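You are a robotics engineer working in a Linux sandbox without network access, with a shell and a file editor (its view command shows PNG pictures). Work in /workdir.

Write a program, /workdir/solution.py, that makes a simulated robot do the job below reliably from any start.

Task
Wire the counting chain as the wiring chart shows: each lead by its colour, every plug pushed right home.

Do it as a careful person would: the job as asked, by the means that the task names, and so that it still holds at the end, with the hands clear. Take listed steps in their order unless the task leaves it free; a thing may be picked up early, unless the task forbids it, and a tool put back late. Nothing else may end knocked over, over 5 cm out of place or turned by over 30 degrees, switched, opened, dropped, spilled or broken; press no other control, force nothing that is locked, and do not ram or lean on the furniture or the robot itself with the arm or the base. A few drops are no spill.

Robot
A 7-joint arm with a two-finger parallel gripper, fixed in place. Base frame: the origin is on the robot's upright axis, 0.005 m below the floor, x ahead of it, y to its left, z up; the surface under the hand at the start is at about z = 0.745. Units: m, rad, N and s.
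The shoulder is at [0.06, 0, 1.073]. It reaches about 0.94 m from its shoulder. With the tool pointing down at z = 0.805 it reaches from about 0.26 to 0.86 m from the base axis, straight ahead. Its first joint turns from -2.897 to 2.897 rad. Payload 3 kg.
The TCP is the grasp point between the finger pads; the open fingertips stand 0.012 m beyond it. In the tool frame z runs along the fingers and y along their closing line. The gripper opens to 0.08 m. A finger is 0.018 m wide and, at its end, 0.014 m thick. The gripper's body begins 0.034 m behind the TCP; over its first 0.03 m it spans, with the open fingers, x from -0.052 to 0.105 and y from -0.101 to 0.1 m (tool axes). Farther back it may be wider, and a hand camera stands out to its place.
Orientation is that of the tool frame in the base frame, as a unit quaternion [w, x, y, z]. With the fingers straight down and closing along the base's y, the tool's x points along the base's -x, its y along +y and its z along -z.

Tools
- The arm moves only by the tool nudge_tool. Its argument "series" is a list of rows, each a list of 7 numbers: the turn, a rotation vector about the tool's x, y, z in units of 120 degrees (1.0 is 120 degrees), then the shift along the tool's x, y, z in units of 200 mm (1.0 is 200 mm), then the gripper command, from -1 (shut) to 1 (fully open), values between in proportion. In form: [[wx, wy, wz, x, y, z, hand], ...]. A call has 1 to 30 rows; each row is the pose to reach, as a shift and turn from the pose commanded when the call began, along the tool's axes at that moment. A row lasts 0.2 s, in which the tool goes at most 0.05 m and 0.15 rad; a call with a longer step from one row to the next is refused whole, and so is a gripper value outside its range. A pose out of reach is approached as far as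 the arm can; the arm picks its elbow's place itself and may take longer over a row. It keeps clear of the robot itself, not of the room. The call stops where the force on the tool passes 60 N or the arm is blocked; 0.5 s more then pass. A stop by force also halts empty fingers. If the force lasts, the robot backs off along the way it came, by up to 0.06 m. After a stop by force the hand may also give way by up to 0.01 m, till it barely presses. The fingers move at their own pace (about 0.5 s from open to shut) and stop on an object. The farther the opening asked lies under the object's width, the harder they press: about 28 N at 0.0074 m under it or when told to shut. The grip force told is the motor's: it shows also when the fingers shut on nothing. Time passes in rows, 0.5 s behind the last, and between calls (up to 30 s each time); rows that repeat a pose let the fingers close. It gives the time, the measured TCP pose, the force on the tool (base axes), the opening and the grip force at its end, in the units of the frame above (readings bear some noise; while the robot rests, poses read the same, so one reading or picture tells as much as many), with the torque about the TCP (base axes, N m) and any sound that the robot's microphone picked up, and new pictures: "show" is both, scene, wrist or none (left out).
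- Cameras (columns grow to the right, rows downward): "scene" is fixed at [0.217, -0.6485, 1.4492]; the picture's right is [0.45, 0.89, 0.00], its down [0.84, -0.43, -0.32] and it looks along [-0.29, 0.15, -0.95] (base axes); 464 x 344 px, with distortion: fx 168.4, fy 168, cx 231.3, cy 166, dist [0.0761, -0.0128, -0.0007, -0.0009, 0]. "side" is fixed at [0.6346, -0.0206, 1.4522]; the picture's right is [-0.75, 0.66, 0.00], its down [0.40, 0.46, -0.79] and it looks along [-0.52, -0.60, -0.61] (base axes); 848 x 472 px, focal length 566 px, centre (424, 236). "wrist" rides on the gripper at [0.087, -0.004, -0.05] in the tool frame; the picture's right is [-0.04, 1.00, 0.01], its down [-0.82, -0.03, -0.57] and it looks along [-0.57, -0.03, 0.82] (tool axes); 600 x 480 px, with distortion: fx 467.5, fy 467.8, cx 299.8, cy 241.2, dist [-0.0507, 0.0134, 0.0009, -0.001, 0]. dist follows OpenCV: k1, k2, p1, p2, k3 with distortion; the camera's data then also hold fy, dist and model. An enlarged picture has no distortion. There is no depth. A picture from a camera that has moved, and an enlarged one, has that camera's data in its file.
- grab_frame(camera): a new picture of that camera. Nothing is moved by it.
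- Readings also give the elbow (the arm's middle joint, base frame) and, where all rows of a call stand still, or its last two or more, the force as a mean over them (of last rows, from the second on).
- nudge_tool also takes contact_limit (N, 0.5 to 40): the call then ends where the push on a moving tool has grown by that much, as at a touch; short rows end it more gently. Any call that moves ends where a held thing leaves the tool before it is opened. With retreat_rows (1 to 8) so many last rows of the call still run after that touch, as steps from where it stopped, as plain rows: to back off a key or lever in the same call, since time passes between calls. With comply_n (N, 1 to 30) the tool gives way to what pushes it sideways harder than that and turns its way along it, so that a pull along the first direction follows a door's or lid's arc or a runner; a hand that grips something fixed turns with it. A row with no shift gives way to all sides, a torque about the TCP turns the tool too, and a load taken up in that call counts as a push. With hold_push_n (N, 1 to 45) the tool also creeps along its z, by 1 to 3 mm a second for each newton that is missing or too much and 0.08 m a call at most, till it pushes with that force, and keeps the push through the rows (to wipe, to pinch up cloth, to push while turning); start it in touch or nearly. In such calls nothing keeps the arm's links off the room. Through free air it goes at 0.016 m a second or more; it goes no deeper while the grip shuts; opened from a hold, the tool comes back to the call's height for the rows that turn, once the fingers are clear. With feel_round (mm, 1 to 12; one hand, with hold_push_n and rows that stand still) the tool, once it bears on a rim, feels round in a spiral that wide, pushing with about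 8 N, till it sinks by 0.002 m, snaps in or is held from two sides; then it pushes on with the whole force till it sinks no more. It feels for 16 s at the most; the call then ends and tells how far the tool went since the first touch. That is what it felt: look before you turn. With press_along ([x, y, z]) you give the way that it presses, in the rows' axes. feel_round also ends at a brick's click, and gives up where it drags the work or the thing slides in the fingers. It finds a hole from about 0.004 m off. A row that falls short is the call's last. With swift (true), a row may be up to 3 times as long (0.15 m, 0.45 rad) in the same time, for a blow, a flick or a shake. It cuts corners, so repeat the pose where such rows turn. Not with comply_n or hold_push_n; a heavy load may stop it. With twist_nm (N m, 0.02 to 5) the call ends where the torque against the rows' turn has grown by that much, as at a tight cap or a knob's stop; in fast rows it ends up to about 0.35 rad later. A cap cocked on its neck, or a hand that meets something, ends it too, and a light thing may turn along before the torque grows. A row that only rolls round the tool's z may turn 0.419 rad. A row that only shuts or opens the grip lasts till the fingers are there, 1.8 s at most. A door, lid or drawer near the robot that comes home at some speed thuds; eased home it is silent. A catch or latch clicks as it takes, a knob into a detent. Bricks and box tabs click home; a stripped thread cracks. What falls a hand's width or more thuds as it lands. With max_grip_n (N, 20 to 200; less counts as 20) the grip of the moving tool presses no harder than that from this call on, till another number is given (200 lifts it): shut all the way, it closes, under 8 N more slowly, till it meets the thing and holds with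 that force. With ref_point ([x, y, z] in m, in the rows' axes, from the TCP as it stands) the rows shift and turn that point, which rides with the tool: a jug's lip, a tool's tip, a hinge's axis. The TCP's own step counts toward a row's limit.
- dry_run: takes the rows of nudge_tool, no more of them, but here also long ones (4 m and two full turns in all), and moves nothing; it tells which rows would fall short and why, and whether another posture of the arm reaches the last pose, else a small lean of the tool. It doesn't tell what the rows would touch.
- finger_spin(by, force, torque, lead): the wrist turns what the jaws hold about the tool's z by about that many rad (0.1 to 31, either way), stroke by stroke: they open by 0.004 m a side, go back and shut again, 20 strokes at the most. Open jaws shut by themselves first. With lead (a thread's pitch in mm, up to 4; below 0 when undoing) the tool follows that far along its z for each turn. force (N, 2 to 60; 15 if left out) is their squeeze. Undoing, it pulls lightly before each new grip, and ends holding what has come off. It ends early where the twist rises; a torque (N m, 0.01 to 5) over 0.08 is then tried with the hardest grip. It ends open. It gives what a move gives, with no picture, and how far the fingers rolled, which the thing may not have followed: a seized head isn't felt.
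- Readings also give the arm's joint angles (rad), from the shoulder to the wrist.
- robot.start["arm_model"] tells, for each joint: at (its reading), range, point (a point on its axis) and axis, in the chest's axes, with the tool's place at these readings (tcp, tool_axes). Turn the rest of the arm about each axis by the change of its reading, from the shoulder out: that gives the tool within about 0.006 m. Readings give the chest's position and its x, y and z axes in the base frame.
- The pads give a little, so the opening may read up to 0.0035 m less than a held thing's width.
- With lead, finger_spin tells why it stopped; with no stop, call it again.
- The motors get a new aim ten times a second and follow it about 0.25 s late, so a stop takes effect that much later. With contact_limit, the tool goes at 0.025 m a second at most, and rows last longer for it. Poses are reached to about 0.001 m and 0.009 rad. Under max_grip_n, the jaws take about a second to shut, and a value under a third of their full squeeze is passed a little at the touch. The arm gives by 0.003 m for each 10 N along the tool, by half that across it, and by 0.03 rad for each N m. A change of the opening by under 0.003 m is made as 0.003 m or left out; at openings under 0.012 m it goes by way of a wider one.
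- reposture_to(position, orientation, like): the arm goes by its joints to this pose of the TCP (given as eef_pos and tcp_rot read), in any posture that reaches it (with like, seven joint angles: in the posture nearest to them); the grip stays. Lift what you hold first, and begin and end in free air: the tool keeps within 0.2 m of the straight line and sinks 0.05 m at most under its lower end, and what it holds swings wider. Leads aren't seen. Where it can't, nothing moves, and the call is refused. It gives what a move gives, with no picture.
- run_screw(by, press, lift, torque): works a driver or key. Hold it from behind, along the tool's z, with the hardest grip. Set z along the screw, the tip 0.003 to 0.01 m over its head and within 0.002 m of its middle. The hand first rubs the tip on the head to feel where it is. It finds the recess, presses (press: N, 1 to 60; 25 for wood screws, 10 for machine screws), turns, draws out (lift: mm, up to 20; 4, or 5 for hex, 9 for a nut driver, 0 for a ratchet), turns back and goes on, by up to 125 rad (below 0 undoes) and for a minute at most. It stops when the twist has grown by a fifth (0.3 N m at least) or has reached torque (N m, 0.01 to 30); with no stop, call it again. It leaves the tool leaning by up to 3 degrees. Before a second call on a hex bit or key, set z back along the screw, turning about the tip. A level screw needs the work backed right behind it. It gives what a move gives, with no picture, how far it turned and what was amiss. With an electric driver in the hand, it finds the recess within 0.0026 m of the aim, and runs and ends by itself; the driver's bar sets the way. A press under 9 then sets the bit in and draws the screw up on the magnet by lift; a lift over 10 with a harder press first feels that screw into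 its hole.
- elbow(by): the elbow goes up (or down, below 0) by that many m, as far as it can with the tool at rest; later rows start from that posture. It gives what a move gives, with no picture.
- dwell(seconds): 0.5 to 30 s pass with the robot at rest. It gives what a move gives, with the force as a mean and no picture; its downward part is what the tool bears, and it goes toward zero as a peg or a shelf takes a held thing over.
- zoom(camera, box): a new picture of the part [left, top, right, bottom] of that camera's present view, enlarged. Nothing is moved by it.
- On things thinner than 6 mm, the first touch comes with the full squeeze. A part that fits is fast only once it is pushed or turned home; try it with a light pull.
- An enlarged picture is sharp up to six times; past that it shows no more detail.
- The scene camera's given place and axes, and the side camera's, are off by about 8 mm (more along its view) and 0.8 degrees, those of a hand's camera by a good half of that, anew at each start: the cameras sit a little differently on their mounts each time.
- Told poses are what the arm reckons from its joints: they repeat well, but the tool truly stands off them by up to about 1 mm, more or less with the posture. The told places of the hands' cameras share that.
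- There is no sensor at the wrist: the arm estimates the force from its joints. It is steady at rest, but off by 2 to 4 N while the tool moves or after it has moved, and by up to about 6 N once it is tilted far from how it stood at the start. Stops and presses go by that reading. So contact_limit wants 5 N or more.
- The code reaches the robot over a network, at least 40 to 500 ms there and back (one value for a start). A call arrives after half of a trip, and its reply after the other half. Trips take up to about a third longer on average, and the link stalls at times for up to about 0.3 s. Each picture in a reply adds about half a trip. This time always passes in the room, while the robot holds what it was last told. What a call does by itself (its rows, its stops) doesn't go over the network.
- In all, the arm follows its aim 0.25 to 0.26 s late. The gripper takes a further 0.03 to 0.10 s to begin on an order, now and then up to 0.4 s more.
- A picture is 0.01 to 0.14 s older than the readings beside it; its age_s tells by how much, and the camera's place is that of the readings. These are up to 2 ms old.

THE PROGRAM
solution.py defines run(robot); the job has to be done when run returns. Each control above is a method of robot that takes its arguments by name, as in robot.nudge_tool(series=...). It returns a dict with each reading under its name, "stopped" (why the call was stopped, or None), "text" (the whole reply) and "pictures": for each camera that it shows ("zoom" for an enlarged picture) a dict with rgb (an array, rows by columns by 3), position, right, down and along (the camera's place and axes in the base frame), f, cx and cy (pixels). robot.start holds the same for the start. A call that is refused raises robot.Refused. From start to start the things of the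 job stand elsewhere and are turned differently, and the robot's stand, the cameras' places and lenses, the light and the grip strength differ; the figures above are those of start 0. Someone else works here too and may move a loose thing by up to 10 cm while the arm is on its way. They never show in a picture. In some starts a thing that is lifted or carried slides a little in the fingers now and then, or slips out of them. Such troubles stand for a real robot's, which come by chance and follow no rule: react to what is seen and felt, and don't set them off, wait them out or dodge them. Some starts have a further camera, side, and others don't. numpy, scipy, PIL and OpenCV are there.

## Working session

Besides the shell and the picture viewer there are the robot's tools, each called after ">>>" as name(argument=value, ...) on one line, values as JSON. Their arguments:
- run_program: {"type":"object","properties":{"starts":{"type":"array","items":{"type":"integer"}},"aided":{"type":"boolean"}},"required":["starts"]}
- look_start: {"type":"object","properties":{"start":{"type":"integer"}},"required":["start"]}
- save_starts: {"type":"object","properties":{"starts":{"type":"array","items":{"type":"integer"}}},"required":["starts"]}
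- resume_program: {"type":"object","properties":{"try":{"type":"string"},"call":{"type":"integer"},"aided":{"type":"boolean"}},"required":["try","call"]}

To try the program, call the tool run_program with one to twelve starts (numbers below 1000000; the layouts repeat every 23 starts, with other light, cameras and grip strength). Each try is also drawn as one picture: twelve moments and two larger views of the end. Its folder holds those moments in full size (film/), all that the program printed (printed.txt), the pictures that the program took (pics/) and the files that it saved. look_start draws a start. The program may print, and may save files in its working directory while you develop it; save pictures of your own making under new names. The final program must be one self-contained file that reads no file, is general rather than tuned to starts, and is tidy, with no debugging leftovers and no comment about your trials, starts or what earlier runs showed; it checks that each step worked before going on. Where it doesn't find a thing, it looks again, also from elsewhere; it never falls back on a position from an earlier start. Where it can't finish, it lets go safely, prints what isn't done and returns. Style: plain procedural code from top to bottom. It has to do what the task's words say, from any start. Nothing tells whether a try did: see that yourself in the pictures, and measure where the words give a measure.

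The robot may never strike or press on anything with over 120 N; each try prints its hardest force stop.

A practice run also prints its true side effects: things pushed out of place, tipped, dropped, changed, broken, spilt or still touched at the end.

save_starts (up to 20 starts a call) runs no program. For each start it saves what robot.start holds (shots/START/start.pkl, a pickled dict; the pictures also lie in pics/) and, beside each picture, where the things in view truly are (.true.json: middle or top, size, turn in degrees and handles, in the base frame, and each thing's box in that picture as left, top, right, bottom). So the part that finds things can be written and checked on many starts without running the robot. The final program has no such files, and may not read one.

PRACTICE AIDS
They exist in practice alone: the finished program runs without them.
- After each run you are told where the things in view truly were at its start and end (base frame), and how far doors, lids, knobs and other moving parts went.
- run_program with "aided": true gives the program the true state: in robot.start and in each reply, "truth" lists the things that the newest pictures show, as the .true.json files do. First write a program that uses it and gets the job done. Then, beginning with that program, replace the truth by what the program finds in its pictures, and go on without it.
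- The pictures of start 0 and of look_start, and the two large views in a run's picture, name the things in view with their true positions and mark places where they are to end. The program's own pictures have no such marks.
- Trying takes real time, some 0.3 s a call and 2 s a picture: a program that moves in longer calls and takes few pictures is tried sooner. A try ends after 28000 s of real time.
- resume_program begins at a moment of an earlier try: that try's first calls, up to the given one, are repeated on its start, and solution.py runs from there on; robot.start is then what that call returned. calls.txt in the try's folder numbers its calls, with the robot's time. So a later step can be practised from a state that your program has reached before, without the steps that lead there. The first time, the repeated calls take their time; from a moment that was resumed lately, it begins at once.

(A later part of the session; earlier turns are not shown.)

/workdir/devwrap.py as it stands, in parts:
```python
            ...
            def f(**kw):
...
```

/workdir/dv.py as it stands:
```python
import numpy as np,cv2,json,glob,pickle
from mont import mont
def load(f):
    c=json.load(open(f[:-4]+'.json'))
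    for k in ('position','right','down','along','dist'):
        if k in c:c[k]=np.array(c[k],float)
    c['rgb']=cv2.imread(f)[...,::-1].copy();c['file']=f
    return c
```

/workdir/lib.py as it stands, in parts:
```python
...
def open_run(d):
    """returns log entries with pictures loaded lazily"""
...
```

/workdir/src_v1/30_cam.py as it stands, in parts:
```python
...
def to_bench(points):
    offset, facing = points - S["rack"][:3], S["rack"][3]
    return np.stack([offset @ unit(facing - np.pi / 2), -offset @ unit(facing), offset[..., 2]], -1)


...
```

View /workdir/v/a.jpg

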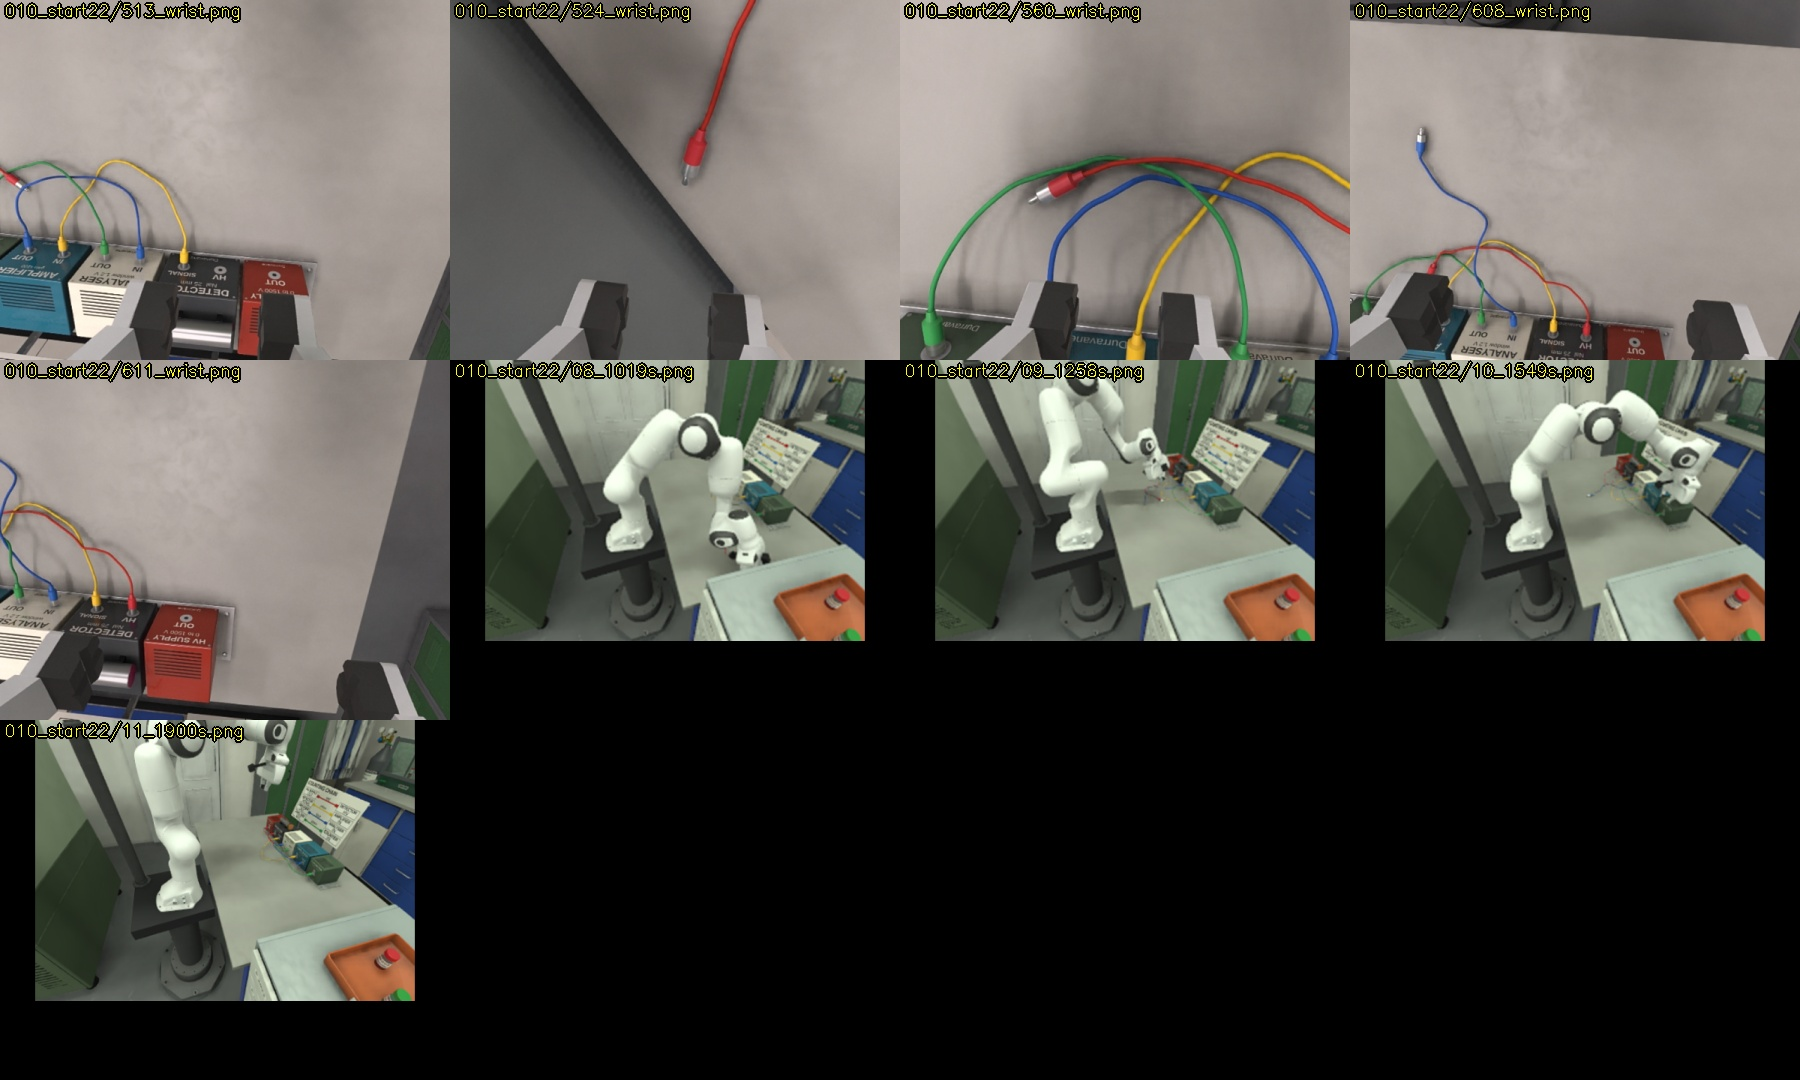

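```bash
cd /workdir && cat > f.sh <<'E'
#!/bin/bash
# f.sh run from to : log lines between two calls
awk -v a=$2 -v b=$3 '/^[0-9]/{n=$1} n>=a&&n<=b' runs/$1/dev.txt | sed 's/stops so far.*//; s/(the readings.*//; s/stopped in row [0-9]*: the force on the tool changed.*/TOUCH/; s/nudge line<//; s/repos travel</R /; s/ t=[0-9.]*//; s/, /,/g' | cut -c1-150
E
chmod +x f.sh; ./f.sh 010_start22 590 612 | grep -v 'grab\|inhand'; ./f.sh 010_start3 393 412; python3 - <<'E'
from lib import *
L,pics=open_run('runs/010_start3')
for i in range(395,402):
    n,kw,r,st=L['log'][i]
    if 'joint angles' in r: print(i+1,n[:5],np.round(r['joint angles'],2),np.round(kw.get('like',[]),2))
# plug pose in the hand before each push
for d in (22,0,3,9,15,17):
    L,pics=open_run(f'runs/010_start{d}');o=[]
    for p in pics:
        if 'push_home' in p['stack']:
            tcp=to_bench(np.array(L['log'][p['call']-2][2]['eef_pos']))
            T=[t for t in p['truth'] if 'plug' in t['name']];t=min(T,key=lambda t:np.linalg.norm(to_bench(np.array(t['centre']))-tcp))
            o.append(f"{p['call']}:{((to_bench(np.array(t['centre']))-tcp)*1000).round().astype(int)}{t['tilt']}")
    print(d,*o)
E
python3 story.py runs/010_start3:0:120 runs/010_start3:380:610 runs/010_start15:0:330
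```

```text
590 haul<carry_to p=[-274.6,125.1,74.5] F=[0.1,-0.1,-0.3] w=13.5  
591 R carry_to<plug_in p=[-274.9,124.9,75.4] F=[-1.0,0.6,-0.8] w=13.5 dq=0.03 dp=0.4  
592 haul<carry_to p=[-274.8,52.5,70.6] F=[-1.7,1.5,0.2] w=13.5  
593 haul<push_home p=[-275.5,43.8,53.8] F=[-0.4,0.8,0.0] w=13.5  
595 press<push_home p=[-276.2,37.1,54.0] F=[0.4,6.9,1.6] w=13.5  
596 press<push_home p=[-276.4,37.2,54.1] F=[2.3,13.6,3.6] w=13.5  
597 press<push_home p=[-277.1,36.4,54.5] F=[3.8,20.6,5.6] w=13.5  
   # NOTE miss 36.4 21
598 push_home<plug_in p=[-275.8,43.8,53.5] F=[-2.3,0.2,-1.1] w=13.5  
599 haul<push_home p=[-274.3,44.2,56.9] F=[-1.9,0.3,-1.0] w=13.5  
601 press<push_home p=[-276.1,36.6,57.0] F=[0.1,5.1,-1.5] w=13.5  
602 press<push_home p=[-276.1,35.0,56.1] F=[-0.2,7.9,-1.8] w=13.5  
603 press<push_home p=[-276.4,33.7,56.0] F=[0.7,14.1,-0.6] w=13.5  
604 press<push_home p=[-276.6,32.5,55.8] F=[3.7,18.7,0.6] w=13.5  
605 press<push_home p=[-276.8,31.5,55.8] F=[6.6,25.3,1.9] w=13.5  
606 press<push_home p=[-276.5,28.3,55.4] F=[5.8,25.8,1.8] w=13.5  
607 press<push_home p=[-276.5,27.8,55.3] F=[7.4,31.7,3.4] w=13.5  
608 press<push_home p=[-276.4,24.3,54.8] F=[9.2,30.3,3.3] w=13.5  
609 press<push_home p=[-276.4,18.8,54.1] F=[5.9,22.7,-0.1] w=13.5  
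610 press<push_home p=[-276.4,17.9,54.0] F=[8.5,30.2,1.7] w=13.5  
611 press<push_home p=[-276.3,17.0,53.7] F=[11.8,37.9,2.6] w=13.5  heard: snap | 
   # snap [-1.3,0.5,17.0] 38
612 leave_socket<plug_in p=[-276.2,17.0,53.7] F=[-0.3,2.5,-0.3] w=13.5  
393 grab_ look<overview<survey_table  
   # red (1,True,[-0.016,0.219],-87) (0,True,[-0.069,0.309],-72) len 77 trouble 2.6025 fold 2.0448 block 0 rank 6.8914
   # green (4,True,[-0.107,0.189],0) (7,True,[0.193,0.43],-96) len 78 trouble 1.8399 fold 0.0 block 0 rank 6.3851
   # STEP green 7
   # guess None
394 R look_down_at<pick_up p=[190.7,419.4,159.9] F=[-1.8,1.6,1.4] w=27.0 dq=0.01 dp=0.8  
395 grab_ look<look_down_at<pick_up  
395 reposture_to REFUSED it found no way there; nothing moved
396 travel<hover p=[177.4,428.3,160.1] F=[-0.6,-1.2,2.0] w=27.0  
   # above [0.1929,0.4305,0.007] -96.5277 1.0
397 pick_up<plug_in p=[177.3,428.6,75.9] F=[-2.4,-0.7,1.4] w=22.8  
398 grab_ look<pick_up<plug_in  
   # hover [0.1927,0.4305,0.0069] -96.0397 -0.7212 0.9333
399 touch_down<pick_up p=[176.5,428.6,33.0] F=[-1.4,-3.1,1.9] w=22.8  
400 touch_down<pick_up p=[176.3,428.6,15.2] F=[-0.7,-4.6,1.0] w=22.8 stopped in row 9: the force on the tool passed its limit at 60 N 
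   # touch 0.0
401 touch_down<pick_up p=[176.3,428.4,15.3] F=[-1.8,0.9,0.2] w=22.8  
402 grip<pick_up p=[176.1,428.5,15.3] F=[-1.8,-0.5,1.6] w=12.9  
403 haul<carry_to p=[175.8,428.4,40.0] F=[-0.6,-3.2,0.8] w=12.9  
404 haul<carry_to p=[176.0,428.1,75.0] F=[-0.8,-2.2,1.8] w=12.9  
405 haul<carry_to p=[274.2,125.0,74.5] F=[-0.1,-0.9,0.2] w=12.9  
405 reposture_to REFUSED it found no way there; nothing moved
406 travel<carry_to p=[274.1,124.7,73.8] F=[0.5,-1.8,0.6] w=12.9  
406 reposture_to REFUSED it found no way there; nothing moved
407 travel<carry_to p=[274.2,124.7,74.2] F=[0.1,-1.4,-0.6] w=12.9  
407 reposture_to REFUSED it found no way there; nothing moved
408 travel<carry_to p=[274.2,124.7,74.1] F=[0.4,-2.1,-0.9] w=12.9  
408 reposture_to REFUSED it found no way there; nothing moved
409 travel<carry_to p=[274.2,125.1,75.0] F=[0.6,-2.2,-0.8] w=12.9  
410 haul<carry_to p=[272.7,104.7,73.3] F=[1.0,-2.5,-2.7] w=12.9  out of reach,approached as far as the arm can: row 3 (row 3: joint 1,6 at its end (1 
   # NOTE short
410 reposture_to REFUSED it found no way there; nothing moved
411 travel<haul p=[272.1,103.6,74.4] F=[1.7,-0.7,-1.6] w=12.9  
411 reposture_to REFUSED it found no way there; nothing moved
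412 travel<haul p=[273.1,103.4,73.9] F=[0.3,-2.8,-0.2] w=12.9  
412 reposture_to REFUSED it found no way there; nothing moved
396 nudge [-0.46 -0.59  0.83  3.01 -0.07  0.8   2.07] []
397 nudge [-1.12 -0.47  1.58  3.    0.1   0.46  2.07] []
399 nudge [-1.5  -0.54  2.04  2.96  0.31  0.31  1.99] []
400 nudge [-1.57 -0.64  2.2   2.92  0.59  0.29  1.81] []
401 nudge [-1.56 -0.65  2.2   2.91  0.62  0.3   1.79] []
402 nudge [-1.56 -0.65  2.2   2.91  0.62  0.3   1.79] []
22 94:[ -1 -17  -9]90 193:[  0 -16 -10]90 249:[ -1 -16 -10]90 373:[  0 -16  -9]84 408:[ -1 -16  -9]90 442:[ -1 -17 -10]90 485:[ -1 -17 -10]90 594:[  0 -16  -9]81 600:[ -1 -16  -9]81 791:[ -2 -18  -9]90
0 108:[  0 -17  -8]90 162:[  1 -18  -7]90 195:[  1 -18  -8]90 342:[  0 -18  -8]90 393:[  0 -18  -8]90 446:[  0 -19  -8]90 478:[  0 -18  -7]90 514:[  0 -18  -8]90 523:[  0 -18  -8]91
3 68:[  0 -19  -8]90 290:[  0 -20  -8]90 323:[  0 -17  -8]92 378:[  0 -19  -8]92 435:[  2 -20  -8]90 439:[  2 -19  -8]90 444:[  2 -20  -8]90 449:[  1 -19  -8]91 453:[  1 -20  -7]91 620:[  0 -18  -8]90 653:[  0 -18  -9]92 685:[ -1 -18  -9]90 718:[ -1 -17  -9]90
9 216:[  0 -19  -9]90 271:[  0 -18  -7]90 306:[ -1 -19  -7]90 361:[  0 -18  -7]90 395:[  0 -18  -8]90 430:[  0 -17  -8]90 486:[ -1 -18  -8]90
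15 127:[ -1 -18  -8]90 183:[  0 -17  -8]94
17 106:[  0 -18  -9]90 137:[  0 -18  -8]90 188:[  0 -18  -8]90 222:[  0 -18  -8]90 276:[  0 -19 -10]90 350:[  0 -18  -7]90 383:[  0 -18  -8]90 437:[  0 -19  -8]90
```

View /workdir/v/a.png

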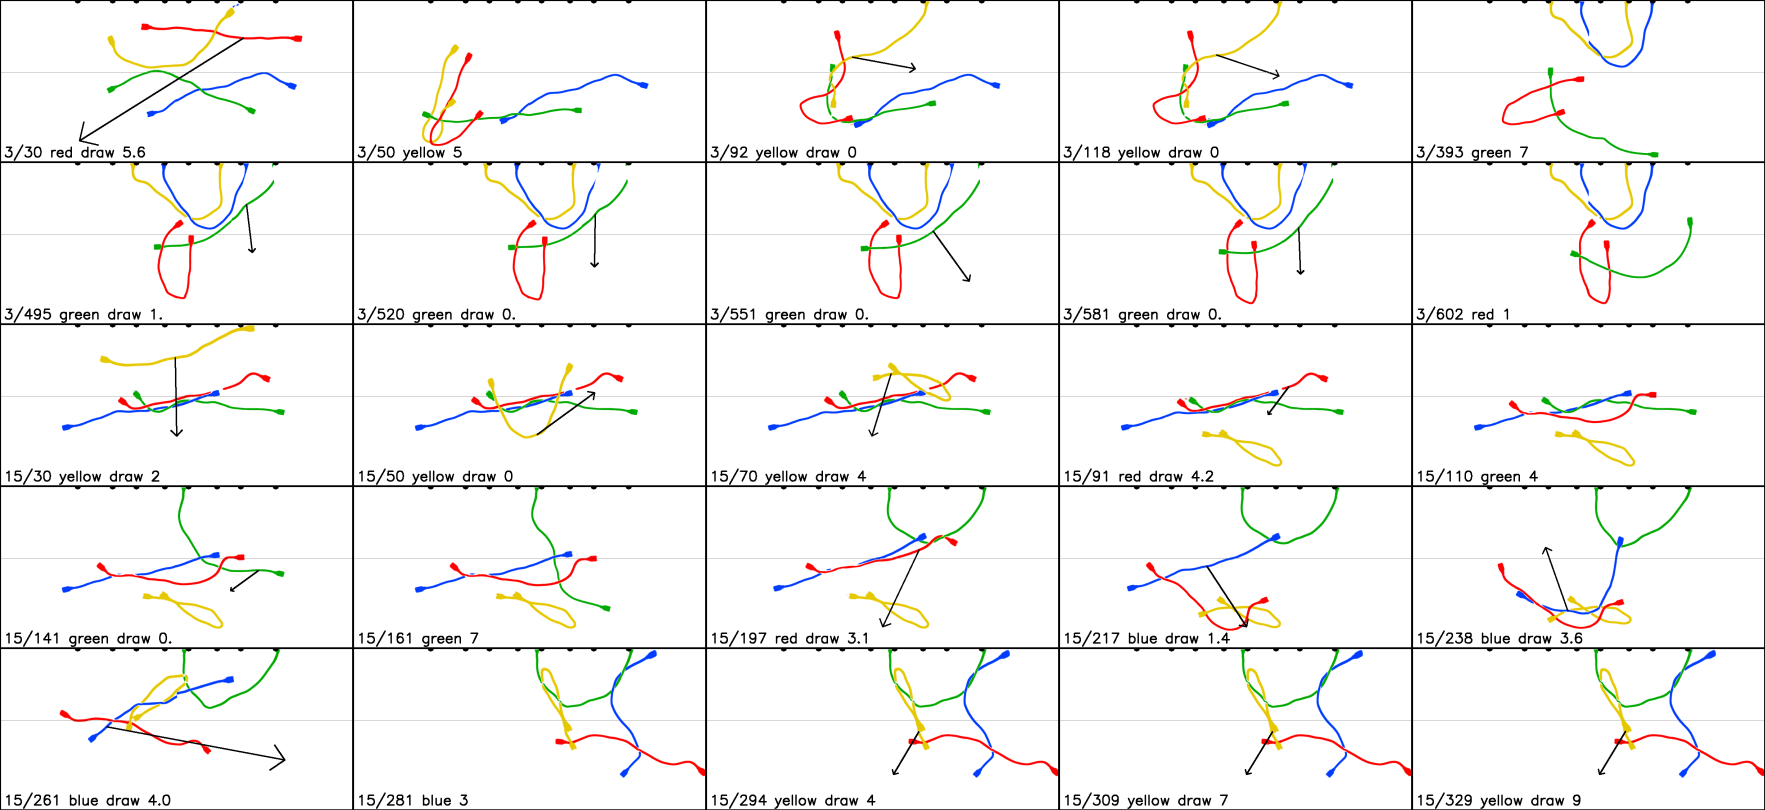

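```bash
cd /workdir && ls && wc -l src/*.py src_v1/*.py && cat src/00_head.py src/10_arm.py src/20_move.py
```

```text
__pycache__
base.py
build.sh
devwrap.py
dv.py
e1.py
f.sh
judge.py
lib.py
m1.py
m2.py
m3.py
m4.py
mont.py
pics
plot0.py
runs
shots
solution.py
src
src_v1
start0
steps.sh
story.py
sub.py
t_ik.py
t_ik2.py
t_ov.py
t_pl.py
t_plan.py
t_rack.py
v
    45 src/00_head.py
    93 src/10_arm.py
    90 src/20_move.py
    70 src/30_cam.py
   145 src/40_rack.py
   172 src/50_leads.py
   284 src/60_plan.py
   283 src/70_act.py
    16 src/85_begin.py
    25 src/90_run.py
    44 src_v1/00_head.py
    81 src_v1/10_arm.py
    63 src_v1/20_move.py
    70 src_v1/30_cam.py
   145 src_v1/40_rack.py
   162 src_v1/50_leads.py
   215 src_v1/60_plan.py
   234 src_v1/70_act.py
    15 src_v1/85_begin.py
    22 src_v1/90_run.py
  2274 total
"""Wire the counting chain: plug each coloured lead into the two sockets that the chart names."""
import cv2
import numpy as np
from scipy import ndimage, sparse
from scipy.optimize import least_squares
from scipy.sparse.csgraph import dijkstra
from scipy.spatial.transform import Rotation

UP = np.array([0.0, 0.0, 1.0])
TABLE_GUESS = 0.745
JOINT_MARGIN = 0.15

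# The rack of instruments. Its frame: u along the row, v out of the fronts, w up from the table.
BOXES = [(-0.329, -0.221), (-0.212, -0.078), (-0.067, 0.067), (0.078, 0.212), (0.221, 0.329)]
BOX_TOP = 0.114
SOCKETS = ["HV SUPPLY OUT", "DETECTOR HV", "DETECTOR SIGNAL", "ANALYSER IN",
           "ANALYSER OUT", "AMPLIFIER IN", "AMPLIFIER OUT", "COUNTER IN"]
SOCKET_U = np.array([-0.275, -0.178, -0.112, -0.033, 0.033, 0.112, 0.178, 0.275])
SOCKET_HEIGHT = 0.045

# The wiring chart, as each lead's pair of sockets; and each lead's hue in degrees.
CHART = {"red": (0, 1), "yellow": (2, 5), "blue": (3, 6), "green": (4, 7)}
HUES = {"red": 0.0, "yellow": 48.0, "blue": 222.0, "green": 138.0}

# A plug's place is the point of its axis where the coloured barrel meets the metal sleeve.
PLUG_RADIUS = 0.007
BARREL = 0.019  # from that place back to the barrel's shoulder
TAIL = 0.029  # ... back to where the cable begins
TIP = 0.022  # ... on to the pin's tip
SEATED = 0.010  # ... on to the instrument's front, once it is home

# Leaning the hand by TILT keeps its camera off the table and its front off the instruments.
TILT = np.radians(30)
GRIP_BACK = 0.016
PLUG_OPENING = 0.023
SAFE_HEIGHT = 0.16
CARRY_HEIGHT = 0.075
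TAUT = 9.0  # a pull of so many newtons means that a lead is caught

# The table map has one cell per millimetre.
MAP_U, MAP_V = np.meshgrid(np.arange(-0.62, 0.62, 0.001), np.arange(0.0, 0.56, 0.001))

S = {}  # what is known about the robot and the bench


# ---------------------------------------------------------------- arm

def unit(angle):
    return np.array([np.cos(angle), np.sin(angle), 0.0 * angle]).T


def wrap(angle):
    return (angle + np.pi) % (2 * np.pi) - np.pi


def tool_axes(heading, tilt):
    """Tool frame with the camera facing `heading` and the fingers leaning that way by `tilt`."""
    z = unit(heading) * np.sin(tilt) - UP * np.cos(tilt)
    x = -unit(heading) * np.cos(tilt) - UP * np.sin(tilt)
    return np.column_stack([x, np.cross(z, x), z])


def turn_matrix(vector):
    return cv2.Rodrigues(np.asarray(vector, float))[0]


def turn_vector(matrix):
    return Rotation.from_matrix(matrix).as_rotvec()


def forward(joints):
    """TCP position, tool axes and Jacobian at these joint angles."""
    model = S["model"]
    turn, shift = S["chest_axes"], S["chest"]
    axes, points = np.empty((7, 3)), np.empty((7, 3))
    for i in range(7):
        axes[i] = turn @ model["axis"][i]
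        points[i] = turn @ model["point"][i] + shift
        turn = turn @ turn_matrix(model["axis"][i] * (joints[i] - model["at"][i]))
        shift = points[i] - turn @ model["point"][i]
    tcp = turn @ model["tcp"] + shift
    return tcp, turn @ model["tool_axes"].T, np.vstack([np.cross(axes, tcp - points).T, axes.T])


def solve_joints(position, axes, seed, liked, weights):
    """Joint angles for a pose, near `liked` and clear of the limits; None if it is out of reach."""
    low, high = S["model"]["range"].T
    soft_low, soft_high = low + JOINT_MARGIN, high - JOINT_MARGIN
    scale = np.array([300.0] * 3 + [100.0] * 3)
    joints = np.clip(seed, soft_low, soft_high)
    for _ in range(80):
        tcp, now, jacobian = forward(joints)
        error = np.r_[position - tcp, turn_vector(axes @ now.T)]
        excess = np.clip(joints, soft_low, soft_high) - joints
        barrier = 100.0 * (excess != 0)
        jacobian = jacobian * scale[:, None]
        step = np.linalg.solve(jacobian.T @ jacobian + np.diag(weights + barrier + 0.3),
                               jacobian.T @ (error * scale) + weights * (liked - joints) + barrier * excess)
        size = np.abs(step).max()
        if size < 1e-3:
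            break
        joints = joints + step * min(1.0, 0.3 / size)
    reached = np.linalg.norm(error[:3]) < 0.002 and np.linalg.norm(error[3:]) < 0.01
    inside = np.all(joints > low + 0.04) and np.all(joints < high - 0.04)
    return joints if reached and inside else None


def bearing(position):
    offset = position - S["shoulder"]
    return np.arctan2(offset[..., 1], offset[..., 0])


def posture(position, axes):
    """An easy posture for a pose, with the elbow up and the forearm untwisted, or None."""
    low, high = S["model"]["range"].T
    azimuth, heading, middle = bearing(position), np.arctan2(-axes[0, 1], axes[1, 1]), (low[6] + high[6]) / 2
    liked = np.array([azimuth, 0.4, 0.0, 2.0, 0.0, 0.6, middle + wrap(azimuth - heading - middle)])
    weights = np.array([0.25, 0, 0.35, 0, 2.0, 0, 0])

    def strain(joints):
        near_limit = np.maximum(0, 0.25 - np.minimum(joints - low, high - joints))
        return weights @ (joints - liked) ** 2 + 30 * near_limit @ near_limit

    found = [solve_joints(position, axes, liked + swivel * np.array([-1, 0, 1, 0, 0, 0, 0]), liked, weights)
             for swivel in (0.0, 0.8, -0.8)]
    return min((joints for joints in found if joints is not None and np.abs(joints[[2, 4]]).max() < 1.8),
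               key=strain, default=None)


def posture_above(position, axes, height):
    """The posture, `height` over a pose, from which the arm comes straight down into an easy one."""
    joints = posture(position, axes)
    for part in (1 / 3, 2 / 3, 1):
        if joints is not None:
            joints = solve_joints(position + part * height * UP, axes, joints, joints, np.ones(7))
    return joints


def take(reply):
    """Keep the readings of a reply."""
    w, x, y, z = reply["tcp_rot"]
    S["tcp"] = np.array(reply["eef_pos"], float)
    S["axes"] = Rotation.from_quat([x, y, z, w]).as_matrix()
    S["joints"] = np.array(reply["joint angles"], float)
    S["force"] = np.array(reply.get("mean force", reply["force"]), float)
    S["width"], S["stopped"], S["text"] = reply["grip_width"], reply.get("stopped"), reply.get("text", "")


def arrived(reply, position, axes):
    """Keep the readings of a move and note the pose that is now commanded. True if it ran to its end."""
    take(reply)
    whole = not S["stopped"] and "out of reach" not in S["text"]
    S["aim"] = (position, axes) if whole else (S["tcp"], S["axes"])
    return whole


def line(position, axes=None, opening=None, step=0.04, hold=0, **options):
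    """Move the TCP straight to a pose; `hold` more rows stay there. True if it gets there."""
    start, start_axes = S["aim"]
    axes = start_axes if axes is None else axes
    S["opening"] = S["opening"] if opening is None else opening
    shift, turn = start_axes.T @ (position - start), turn_vector(start_axes.T @ axes)
    count = int(max(np.linalg.norm(shift) / step, np.linalg.norm(turn) / 0.14)) + 1
    if count + hold > 30:
        return (line((start + position) / 2, start_axes @ turn_matrix(turn / 2), step=step, **options)
                and line(position, axes, step=step, hold=hold, **options))
    whole = np.r_[turn / np.radians(120), shift / 0.2]
    rows = [(whole * min(1.0, (i + 1) / count)).tolist() + [float(S["opening"] / 0.04 - 1)]
            for i in range(count + hold)]
    return arrived(S["robot"].nudge_tool(series=rows, **options), position, axes)


def grip(opening):
    line(S["aim"][0], opening=opening, hold=3)


def joint_path(start, end, joints_a, joints_b, slack, depth=0):
    """Postures after joints_a up to joints_b that keep the TCP within `slack` of a straight line."""
    middle, between = (start + end) / 2, (joints_a + joints_b) / 2
    tcp, axes, _ = forward(between)
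    lean = sum(np.arcsin(-forward(joints)[1][2, 0]) for joints in (joints_a, joints_b)) / 2
    level = tool_axes(np.arctan2(-axes[0, 1], axes[1, 1]), lean)
    stray = np.linalg.norm(tcp - middle) + 0.1 * np.linalg.norm(turn_vector(level @ axes.T))
    if depth < 3 and stray > slack:
        joints = solve_joints(middle, level, between, between, np.ones(7))
        if joints is not None:
            return (joint_path(start, middle, joints_a, joints, slack, depth + 1)
                    + joint_path(middle, end, joints, joints_b, slack, depth + 1))
    return [joints_b]


def travel(position, axes, slack=0.03, descent=0.0):
    """Go through free air to a pose, in a posture fit to go down by `descent`. True if it gets there."""
    goal = posture_above(position - descent * UP, axes, descent)
    if goal is None:
        return False
    for joints in joint_path(S["tcp"], position, S["joints"], goal, slack):
        place, turned = (position, axes) if joints is goal else forward(joints)[:2]
        x, y, z, w = Rotation.from_matrix(turned).as_quat().tolist()
        try:
            arrived(S["robot"].reposture_to(position=place.tolist(), orientation=[w, x, y, z], like=joints.tolist()),
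                    place, turned)
        except S["robot"].Refused:
            line(place, turned)
        if S["stopped"]:
            return False
    return np.linalg.norm(S["tcp"] - position) < 0.01


def haul(position, axes=None):
    """Go to a pose slowly enough to stop and give way if a lead draws taut. True if it gets there."""
    start, axes = S["tcp"], S["aim"][1] if axes is None else axes
    for _ in range(5):
        whole = line(position, axes, step=0.012, contact_limit=TAUT)
        if np.linalg.norm(S["force"]) > TAUT:
            dbg('NOTE taut', S["force"])
            back = start - S["tcp"]
            line(S["tcp"] + back * 0.03 / max(0.03, np.linalg.norm(back)), step=0.008)
            return False
        if whole:
            return True
        if not S["stopped"]:
            dbg('NOTE short')
            ahead = position - S["tcp"]
            travel(S["tcp"] + ahead * 0.005 / max(0.005, np.linalg.norm(ahead)), S["axes"], slack=0.012)
    return False
```

```bash
cd /workdir && cat src/30_cam.py src/40_rack.py
```

```text
# ---------------------------------------------------------------- cameras

def camera_frame(picture, mount=None):
    """Place and axes of a picture's camera; the wrist camera's are corrected for its mount."""
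    axes = np.column_stack([picture["right"], picture["down"], picture["along"]])
    place = np.asarray(picture["position"], float)
    if not picture.get("on_hand"):
        return place, axes
    mount = S["mount"] if mount is None else mount
    return place + axes @ mount[:3], axes @ turn_matrix(mount[3:])


def project(picture, points, mount=None):
    """Pixels of base-frame points; those far out of view come out as (-1e4, -1e4)."""
    place, axes = camera_frame(picture, mount)
    local = (points - place) @ axes
    depth = np.maximum(local[..., 2], 1e-4)
    x, y = local[..., 0] / depth, local[..., 1] / depth
    r2 = x * x + y * y
    k1, k2, p1, p2, k3 = picture.get("dist", np.zeros(5))
    radial = 1 + r2 * (k1 + r2 * (k2 + r2 * k3))
    column = picture["cx"] + picture["f"] * (x * radial + 2 * p1 * x * y + p2 * (r2 + 2 * x * x))
    row = picture["cy"] + picture.get("fy", picture["f"]) * (y * radial + p1 * (r2 + 2 * y * y) + 2 * p2 * x * y)
    pixels = np.stack([column, row], -1)
    pixels[r2 > 2 * (picture["cx"] ** 2 + picture["cy"] ** 2) / picture["f"] ** 2] = -1e4
    return pixels


def in_view(picture, pixels, border=0):
    height, width = picture["rgb"].shape[:2]
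    return np.all((pixels >= border) & (pixels <= np.array([width, height]) - 1 - border), axis=-1)


def sample(image, pixels):
    """Bilinear samples of an image at a 2-D array of pixels; zero outside it."""
    pixels = pixels.astype(np.float32)
    return cv2.remap(image, pixels[..., 0], pixels[..., 1], cv2.INTER_LINEAR)


def balanced(rgb):
    """The picture scaled so that its commonest near-grey colour, the table's, reads (1, 1, 1)."""
    image = rgb.astype(np.float32) + 1
    few = image[::4, ::4].reshape(-1, 3)
    grey = few[(few.min(1) > 0.55 * few.max(1)) & (few.max(1) > 50)]
    return image / np.median(grey if len(grey) > 200 else few, axis=0)


def on_bench(u, v, w, rack=None):
    """Base-frame points from rack coordinates."""
    x, y, z, facing = S["rack"] if rack is None else rack
    u, v, w = (np.asarray(a, float)[..., None] for a in (u, v, w))
    return np.array([x, y, z]) + u * unit(facing - np.pi / 2) - v * unit(facing) + w * UP


def to_bench(points):
    offset, facing = points - S["rack"][:3], S["rack"][3]
    return np.stack([offset @ unit(facing - np.pi / 2), -offset @ unit(facing), offset[..., 2]], -1)


def look():
    picture = S["robot"].grab_frame(camera="wrist")["pictures"]["wrist"]
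    return dict(picture, on_hand=True, tool=S["axes"])


def view_pose(target, heading, tilt, distance):
    """The tool pose that puts `target` in the middle of the wrist picture at that distance."""
    axes = tool_axes(heading, tilt)
    return target - axes @ (S["lens"] + distance * S["sight"]), axes


# ---------------------------------------------------------------- finding the rack

def ramp(value, low, high):
    return np.clip((value - low) / (high - low), 0, 1)


def case_colours(picture):
    """How much each pixel looks like each instrument's case: red, black, cream, blue, green."""
    image = cv2.GaussianBlur(balanced(picture["rgb"]), (0, 0), 1.0)
    red, green, blue = np.moveaxis(image, -1, 0)
    top = image.max(-1) + 0.08
    spread = np.ptp(image, axis=-1) / top
    return [ramp((red - np.maximum(green, blue)) / top, 0.1, 0.3),
            ramp(top, 0.85, 0.6) * ramp(spread, 0.35, 0.2),
            ramp(top, 0.7, 1.0) * ramp(spread, 0.45, 0.3) * (0.5 + 0.5 * ramp((green - blue) / top, 0.02, 0.08)),
            ramp((blue - red) / top, 0.12, 0.35),
            ramp((green - blue) / top, 0.03, 0.12) * ramp((green - red) / top, -0.02, 0.08)]


def guess_rack(pictures):
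    """The rack pose, to a centimetre or two, that best explains the case colours in the pictures."""
    maps = [case_colours(picture) for picture in pictures]

    def scores(poses):
        ahead = unit(poses[:, 2])
        along = np.cross(ahead, UP)
        origin = np.column_stack([poses[:, :2], np.full(len(poses), TABLE_GUESS)])
        total = np.zeros(len(poses))
        for box, (left, right) in enumerate(BOXES):
            spots = np.array([(u, v, w) for u in (left + 0.018, right - 0.018)
                              for v, w in ((0, 0.02), (0, 0.075), (0.015, BOX_TOP), (0.1, BOX_TOP))])
            points = (origin[:, None] + spots[:, :1] * along[:, None] + spots[:, 1:2] * ahead[:, None]
                      + spots[:, 2:] * UP)
            match, seen = np.zeros(len(poses)), np.full(len(poses), 2.0)
            for picture, colours in zip(pictures, maps):
                pixels = project(picture, points)
                visible = in_view(picture, pixels)
                index = np.rint(pixels * visible[..., None]).astype(int)
                match += (colours[box][index[..., 1], index[..., 0]] * visible).sum(1)
                seen += visible.sum(1)
            total += np.log(0.1 + match / seen)
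        return np.exp(total / len(BOXES)) - 0.1

    azimuth, radius, skew = np.meshgrid(bearing(S["home"]) + np.arange(-1.4, 1.41, 0.04),
                                        np.arange(0.5, 0.95, 0.035), np.arange(-0.7, 0.71, 0.1))
    poses = np.column_stack([(S["shoulder"][0] + radius * np.cos(azimuth)).ravel(),
                             (S["shoulder"][1] + radius * np.sin(azimuth)).ravel(), (azimuth + skew).ravel()])
    near = np.stack(np.meshgrid(*[np.linspace(-1, 1, 7)] * 3), -1).reshape(-1, 3) * [0.02, 0.02, 0.06]
    poses = (poses[np.argsort(-scores(poses))[:12], None] + near).reshape(-1, 3)
    score = scores(poses)
    x, y, facing = poses[np.argmax(score)]
    return np.array([x, y, TABLE_GUESS, facing]), score.max()


def find_rings(picture, rack):
    """Where a picture shows empty sockets, as points on the plane of the instruments' fronts."""
    pitch = 0.0005
    u, w = np.meshgrid(np.arange(-0.42, 0.42, pitch), np.arange(-0.03, 0.12, pitch))
    pixels = project(picture, on_bench(u, 0, w, rack))
    front = cv2.GaussianBlur(sample(picture["rgb"].mean(-1).astype(np.float32), pixels), (0, 0), 1.0)
    radius = np.hypot(*np.mgrid[-18:19, -18:19]) * pitch
    disc = (radius < 0.009).astype(np.float32)
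    disc /= disc.sum()
    ring = cv2.GaussianBlur((radius > 0.0037).astype(np.float32), (0, 0), 1.6)
    ring -= (ring * disc).sum()
    ring /= np.sqrt((ring ** 2 * disc).sum())
    variance = cv2.filter2D(front ** 2, -1, disc) - cv2.filter2D(front, -1, disc) ** 2
    match = cv2.filter2D(front, -1, ring * disc) / np.sqrt(np.maximum(variance, 0) + 4)
    peaks = (match > 0.85) & (match == ndimage.maximum_filter(match, 21)) & in_view(picture, pixels, 15)
    rings = []
    for row, column in np.argwhere(peaks[1:-1, 1:-1]) + 1:
        across, upward = match[row, column - 1:column + 2], match[row - 1:row + 2, column]
        du, dw = (0.5 * pitch * (m[0] - m[2]) / (m[0] - 2 * m[1] + m[2] - 1e-9) for m in (across, upward))
        rings.append(on_bench(u[row, column] + du, 0, w[row, column] + dw, rack))
    return np.array(rings).reshape(-1, 3)


def fit_rack(pictures, rack, table=TABLE_GUESS, table_error=0.02):
    """Fit the rack pose and the wrist camera's mount to the sockets seen. True if they agree."""
    sights = []
    for picture in pictures:
        place = camera_frame(picture)[0]
        rings = find_rings(picture, rack)
        for ring, pixel in zip(rings, project(picture, rings)):
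            level = place + (ring - place) * (rack[2] + SOCKET_HEIGHT - place[2]) / (ring[2] - place[2])
            sights.append((picture, pixel, level))
    if len(sights) < 10:
        return False
    levels = np.array([level for _, _, level in sights])

    def gaps(pose):
        return np.linalg.norm(levels[:, None] - on_bench(SOCKET_U, 0, SOCKET_HEIGHT, pose), axis=-1)

    trials = [np.r_[on_bench(u, v, 0, rack), rack[3] + turn] for u in np.arange(-0.12, 0.121, 0.008)
              for v in np.arange(-0.08, 0.081, 0.008) for turn in np.arange(-0.12, 0.121, 0.03)]
    rack = min(trials, key=lambda pose: np.minimum(gaps(pose).min(1), 0.03).sum())
    pairs = [(picture, pixel, gap.argmin()) for (picture, pixel, _), gap in zip(sights, gaps(rack))
             if gap.min() < 0.03]

    def misses(values):
        sockets = on_bench(SOCKET_U, 0, SOCKET_HEIGHT, values[:4])
        errors = [project(picture, sockets, values[4:])[socket] - pixel for picture, pixel, socket in pairs]
        return np.concatenate(errors + [(values[2:3] - table) / table_error, values[4:7] / 0.004, values[7:] / 0.008])

    fit = least_squares(misses, np.r_[rack, S["mount"]], loss="soft_l1", f_scale=2.0, x_scale=0.01)
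    errors = np.linalg.norm(fit.fun[:-7].reshape(-1, 2), axis=1)
    good = [socket for (_, _, socket), error in zip(pairs, errors) if error < 3]
    if len(good) < 10 or len(set(good)) < 7:
        return False
    S["rack"], S["mount"] = fit.x[:4], fit.x[4:]
    return True


def survey_rack(pictures):
    """Look the rack over where the pictures suggest it stands. True once its sockets are located."""
    rack, _ = guess_rack(pictures)
    if not travel(*view_pose(on_bench(0, 0.03, 0, rack), rack[3], 0.15, 0.55), slack=0.06):
        return False
    rack, score = guess_rack([look()] * 2 + pictures)
    if score < 0.4:
        return False
    views = []
    for u, turn, tilt, distance in ((0.0, 0.0, 0.0, 0.34), (-0.15, 0.7, 0.2, 0.30), (-0.2, 0.0, 0.45, 0.25),
                                    (0.15, -0.7, 0.2, 0.30), (0.2, 0.0, 0.45, 0.25)):
        if travel(*view_pose(on_bench(u, 0, SOCKET_HEIGHT, rack), rack[3] + turn, tilt, distance)):
            S["robot"].dwell(seconds=0.5)
            views.append(look())
    S["rack_views"] = views
    return fit_rack(views, rack) and fit_rack(views, S["rack"])


def find_rack():
    """Locate the rack from the fixed cameras, or else by sweeping the wrist camera round."""
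    if survey_rack(list(S["robot"].start["pictures"].values())):
        return True
    for tilt in (0.2, 0.35):
        sweep = []
        for azimuth in bearing(S["home"]) + np.array([-0.9, -0.3, 0.3, 0.9]):
            if travel(S["shoulder"] + 0.42 * unit(azimuth) + 0.05 * UP, tool_axes(azimuth, tilt)):
                sweep.append(look())
        if sweep and survey_rack(sweep):
            return True
    return False
```

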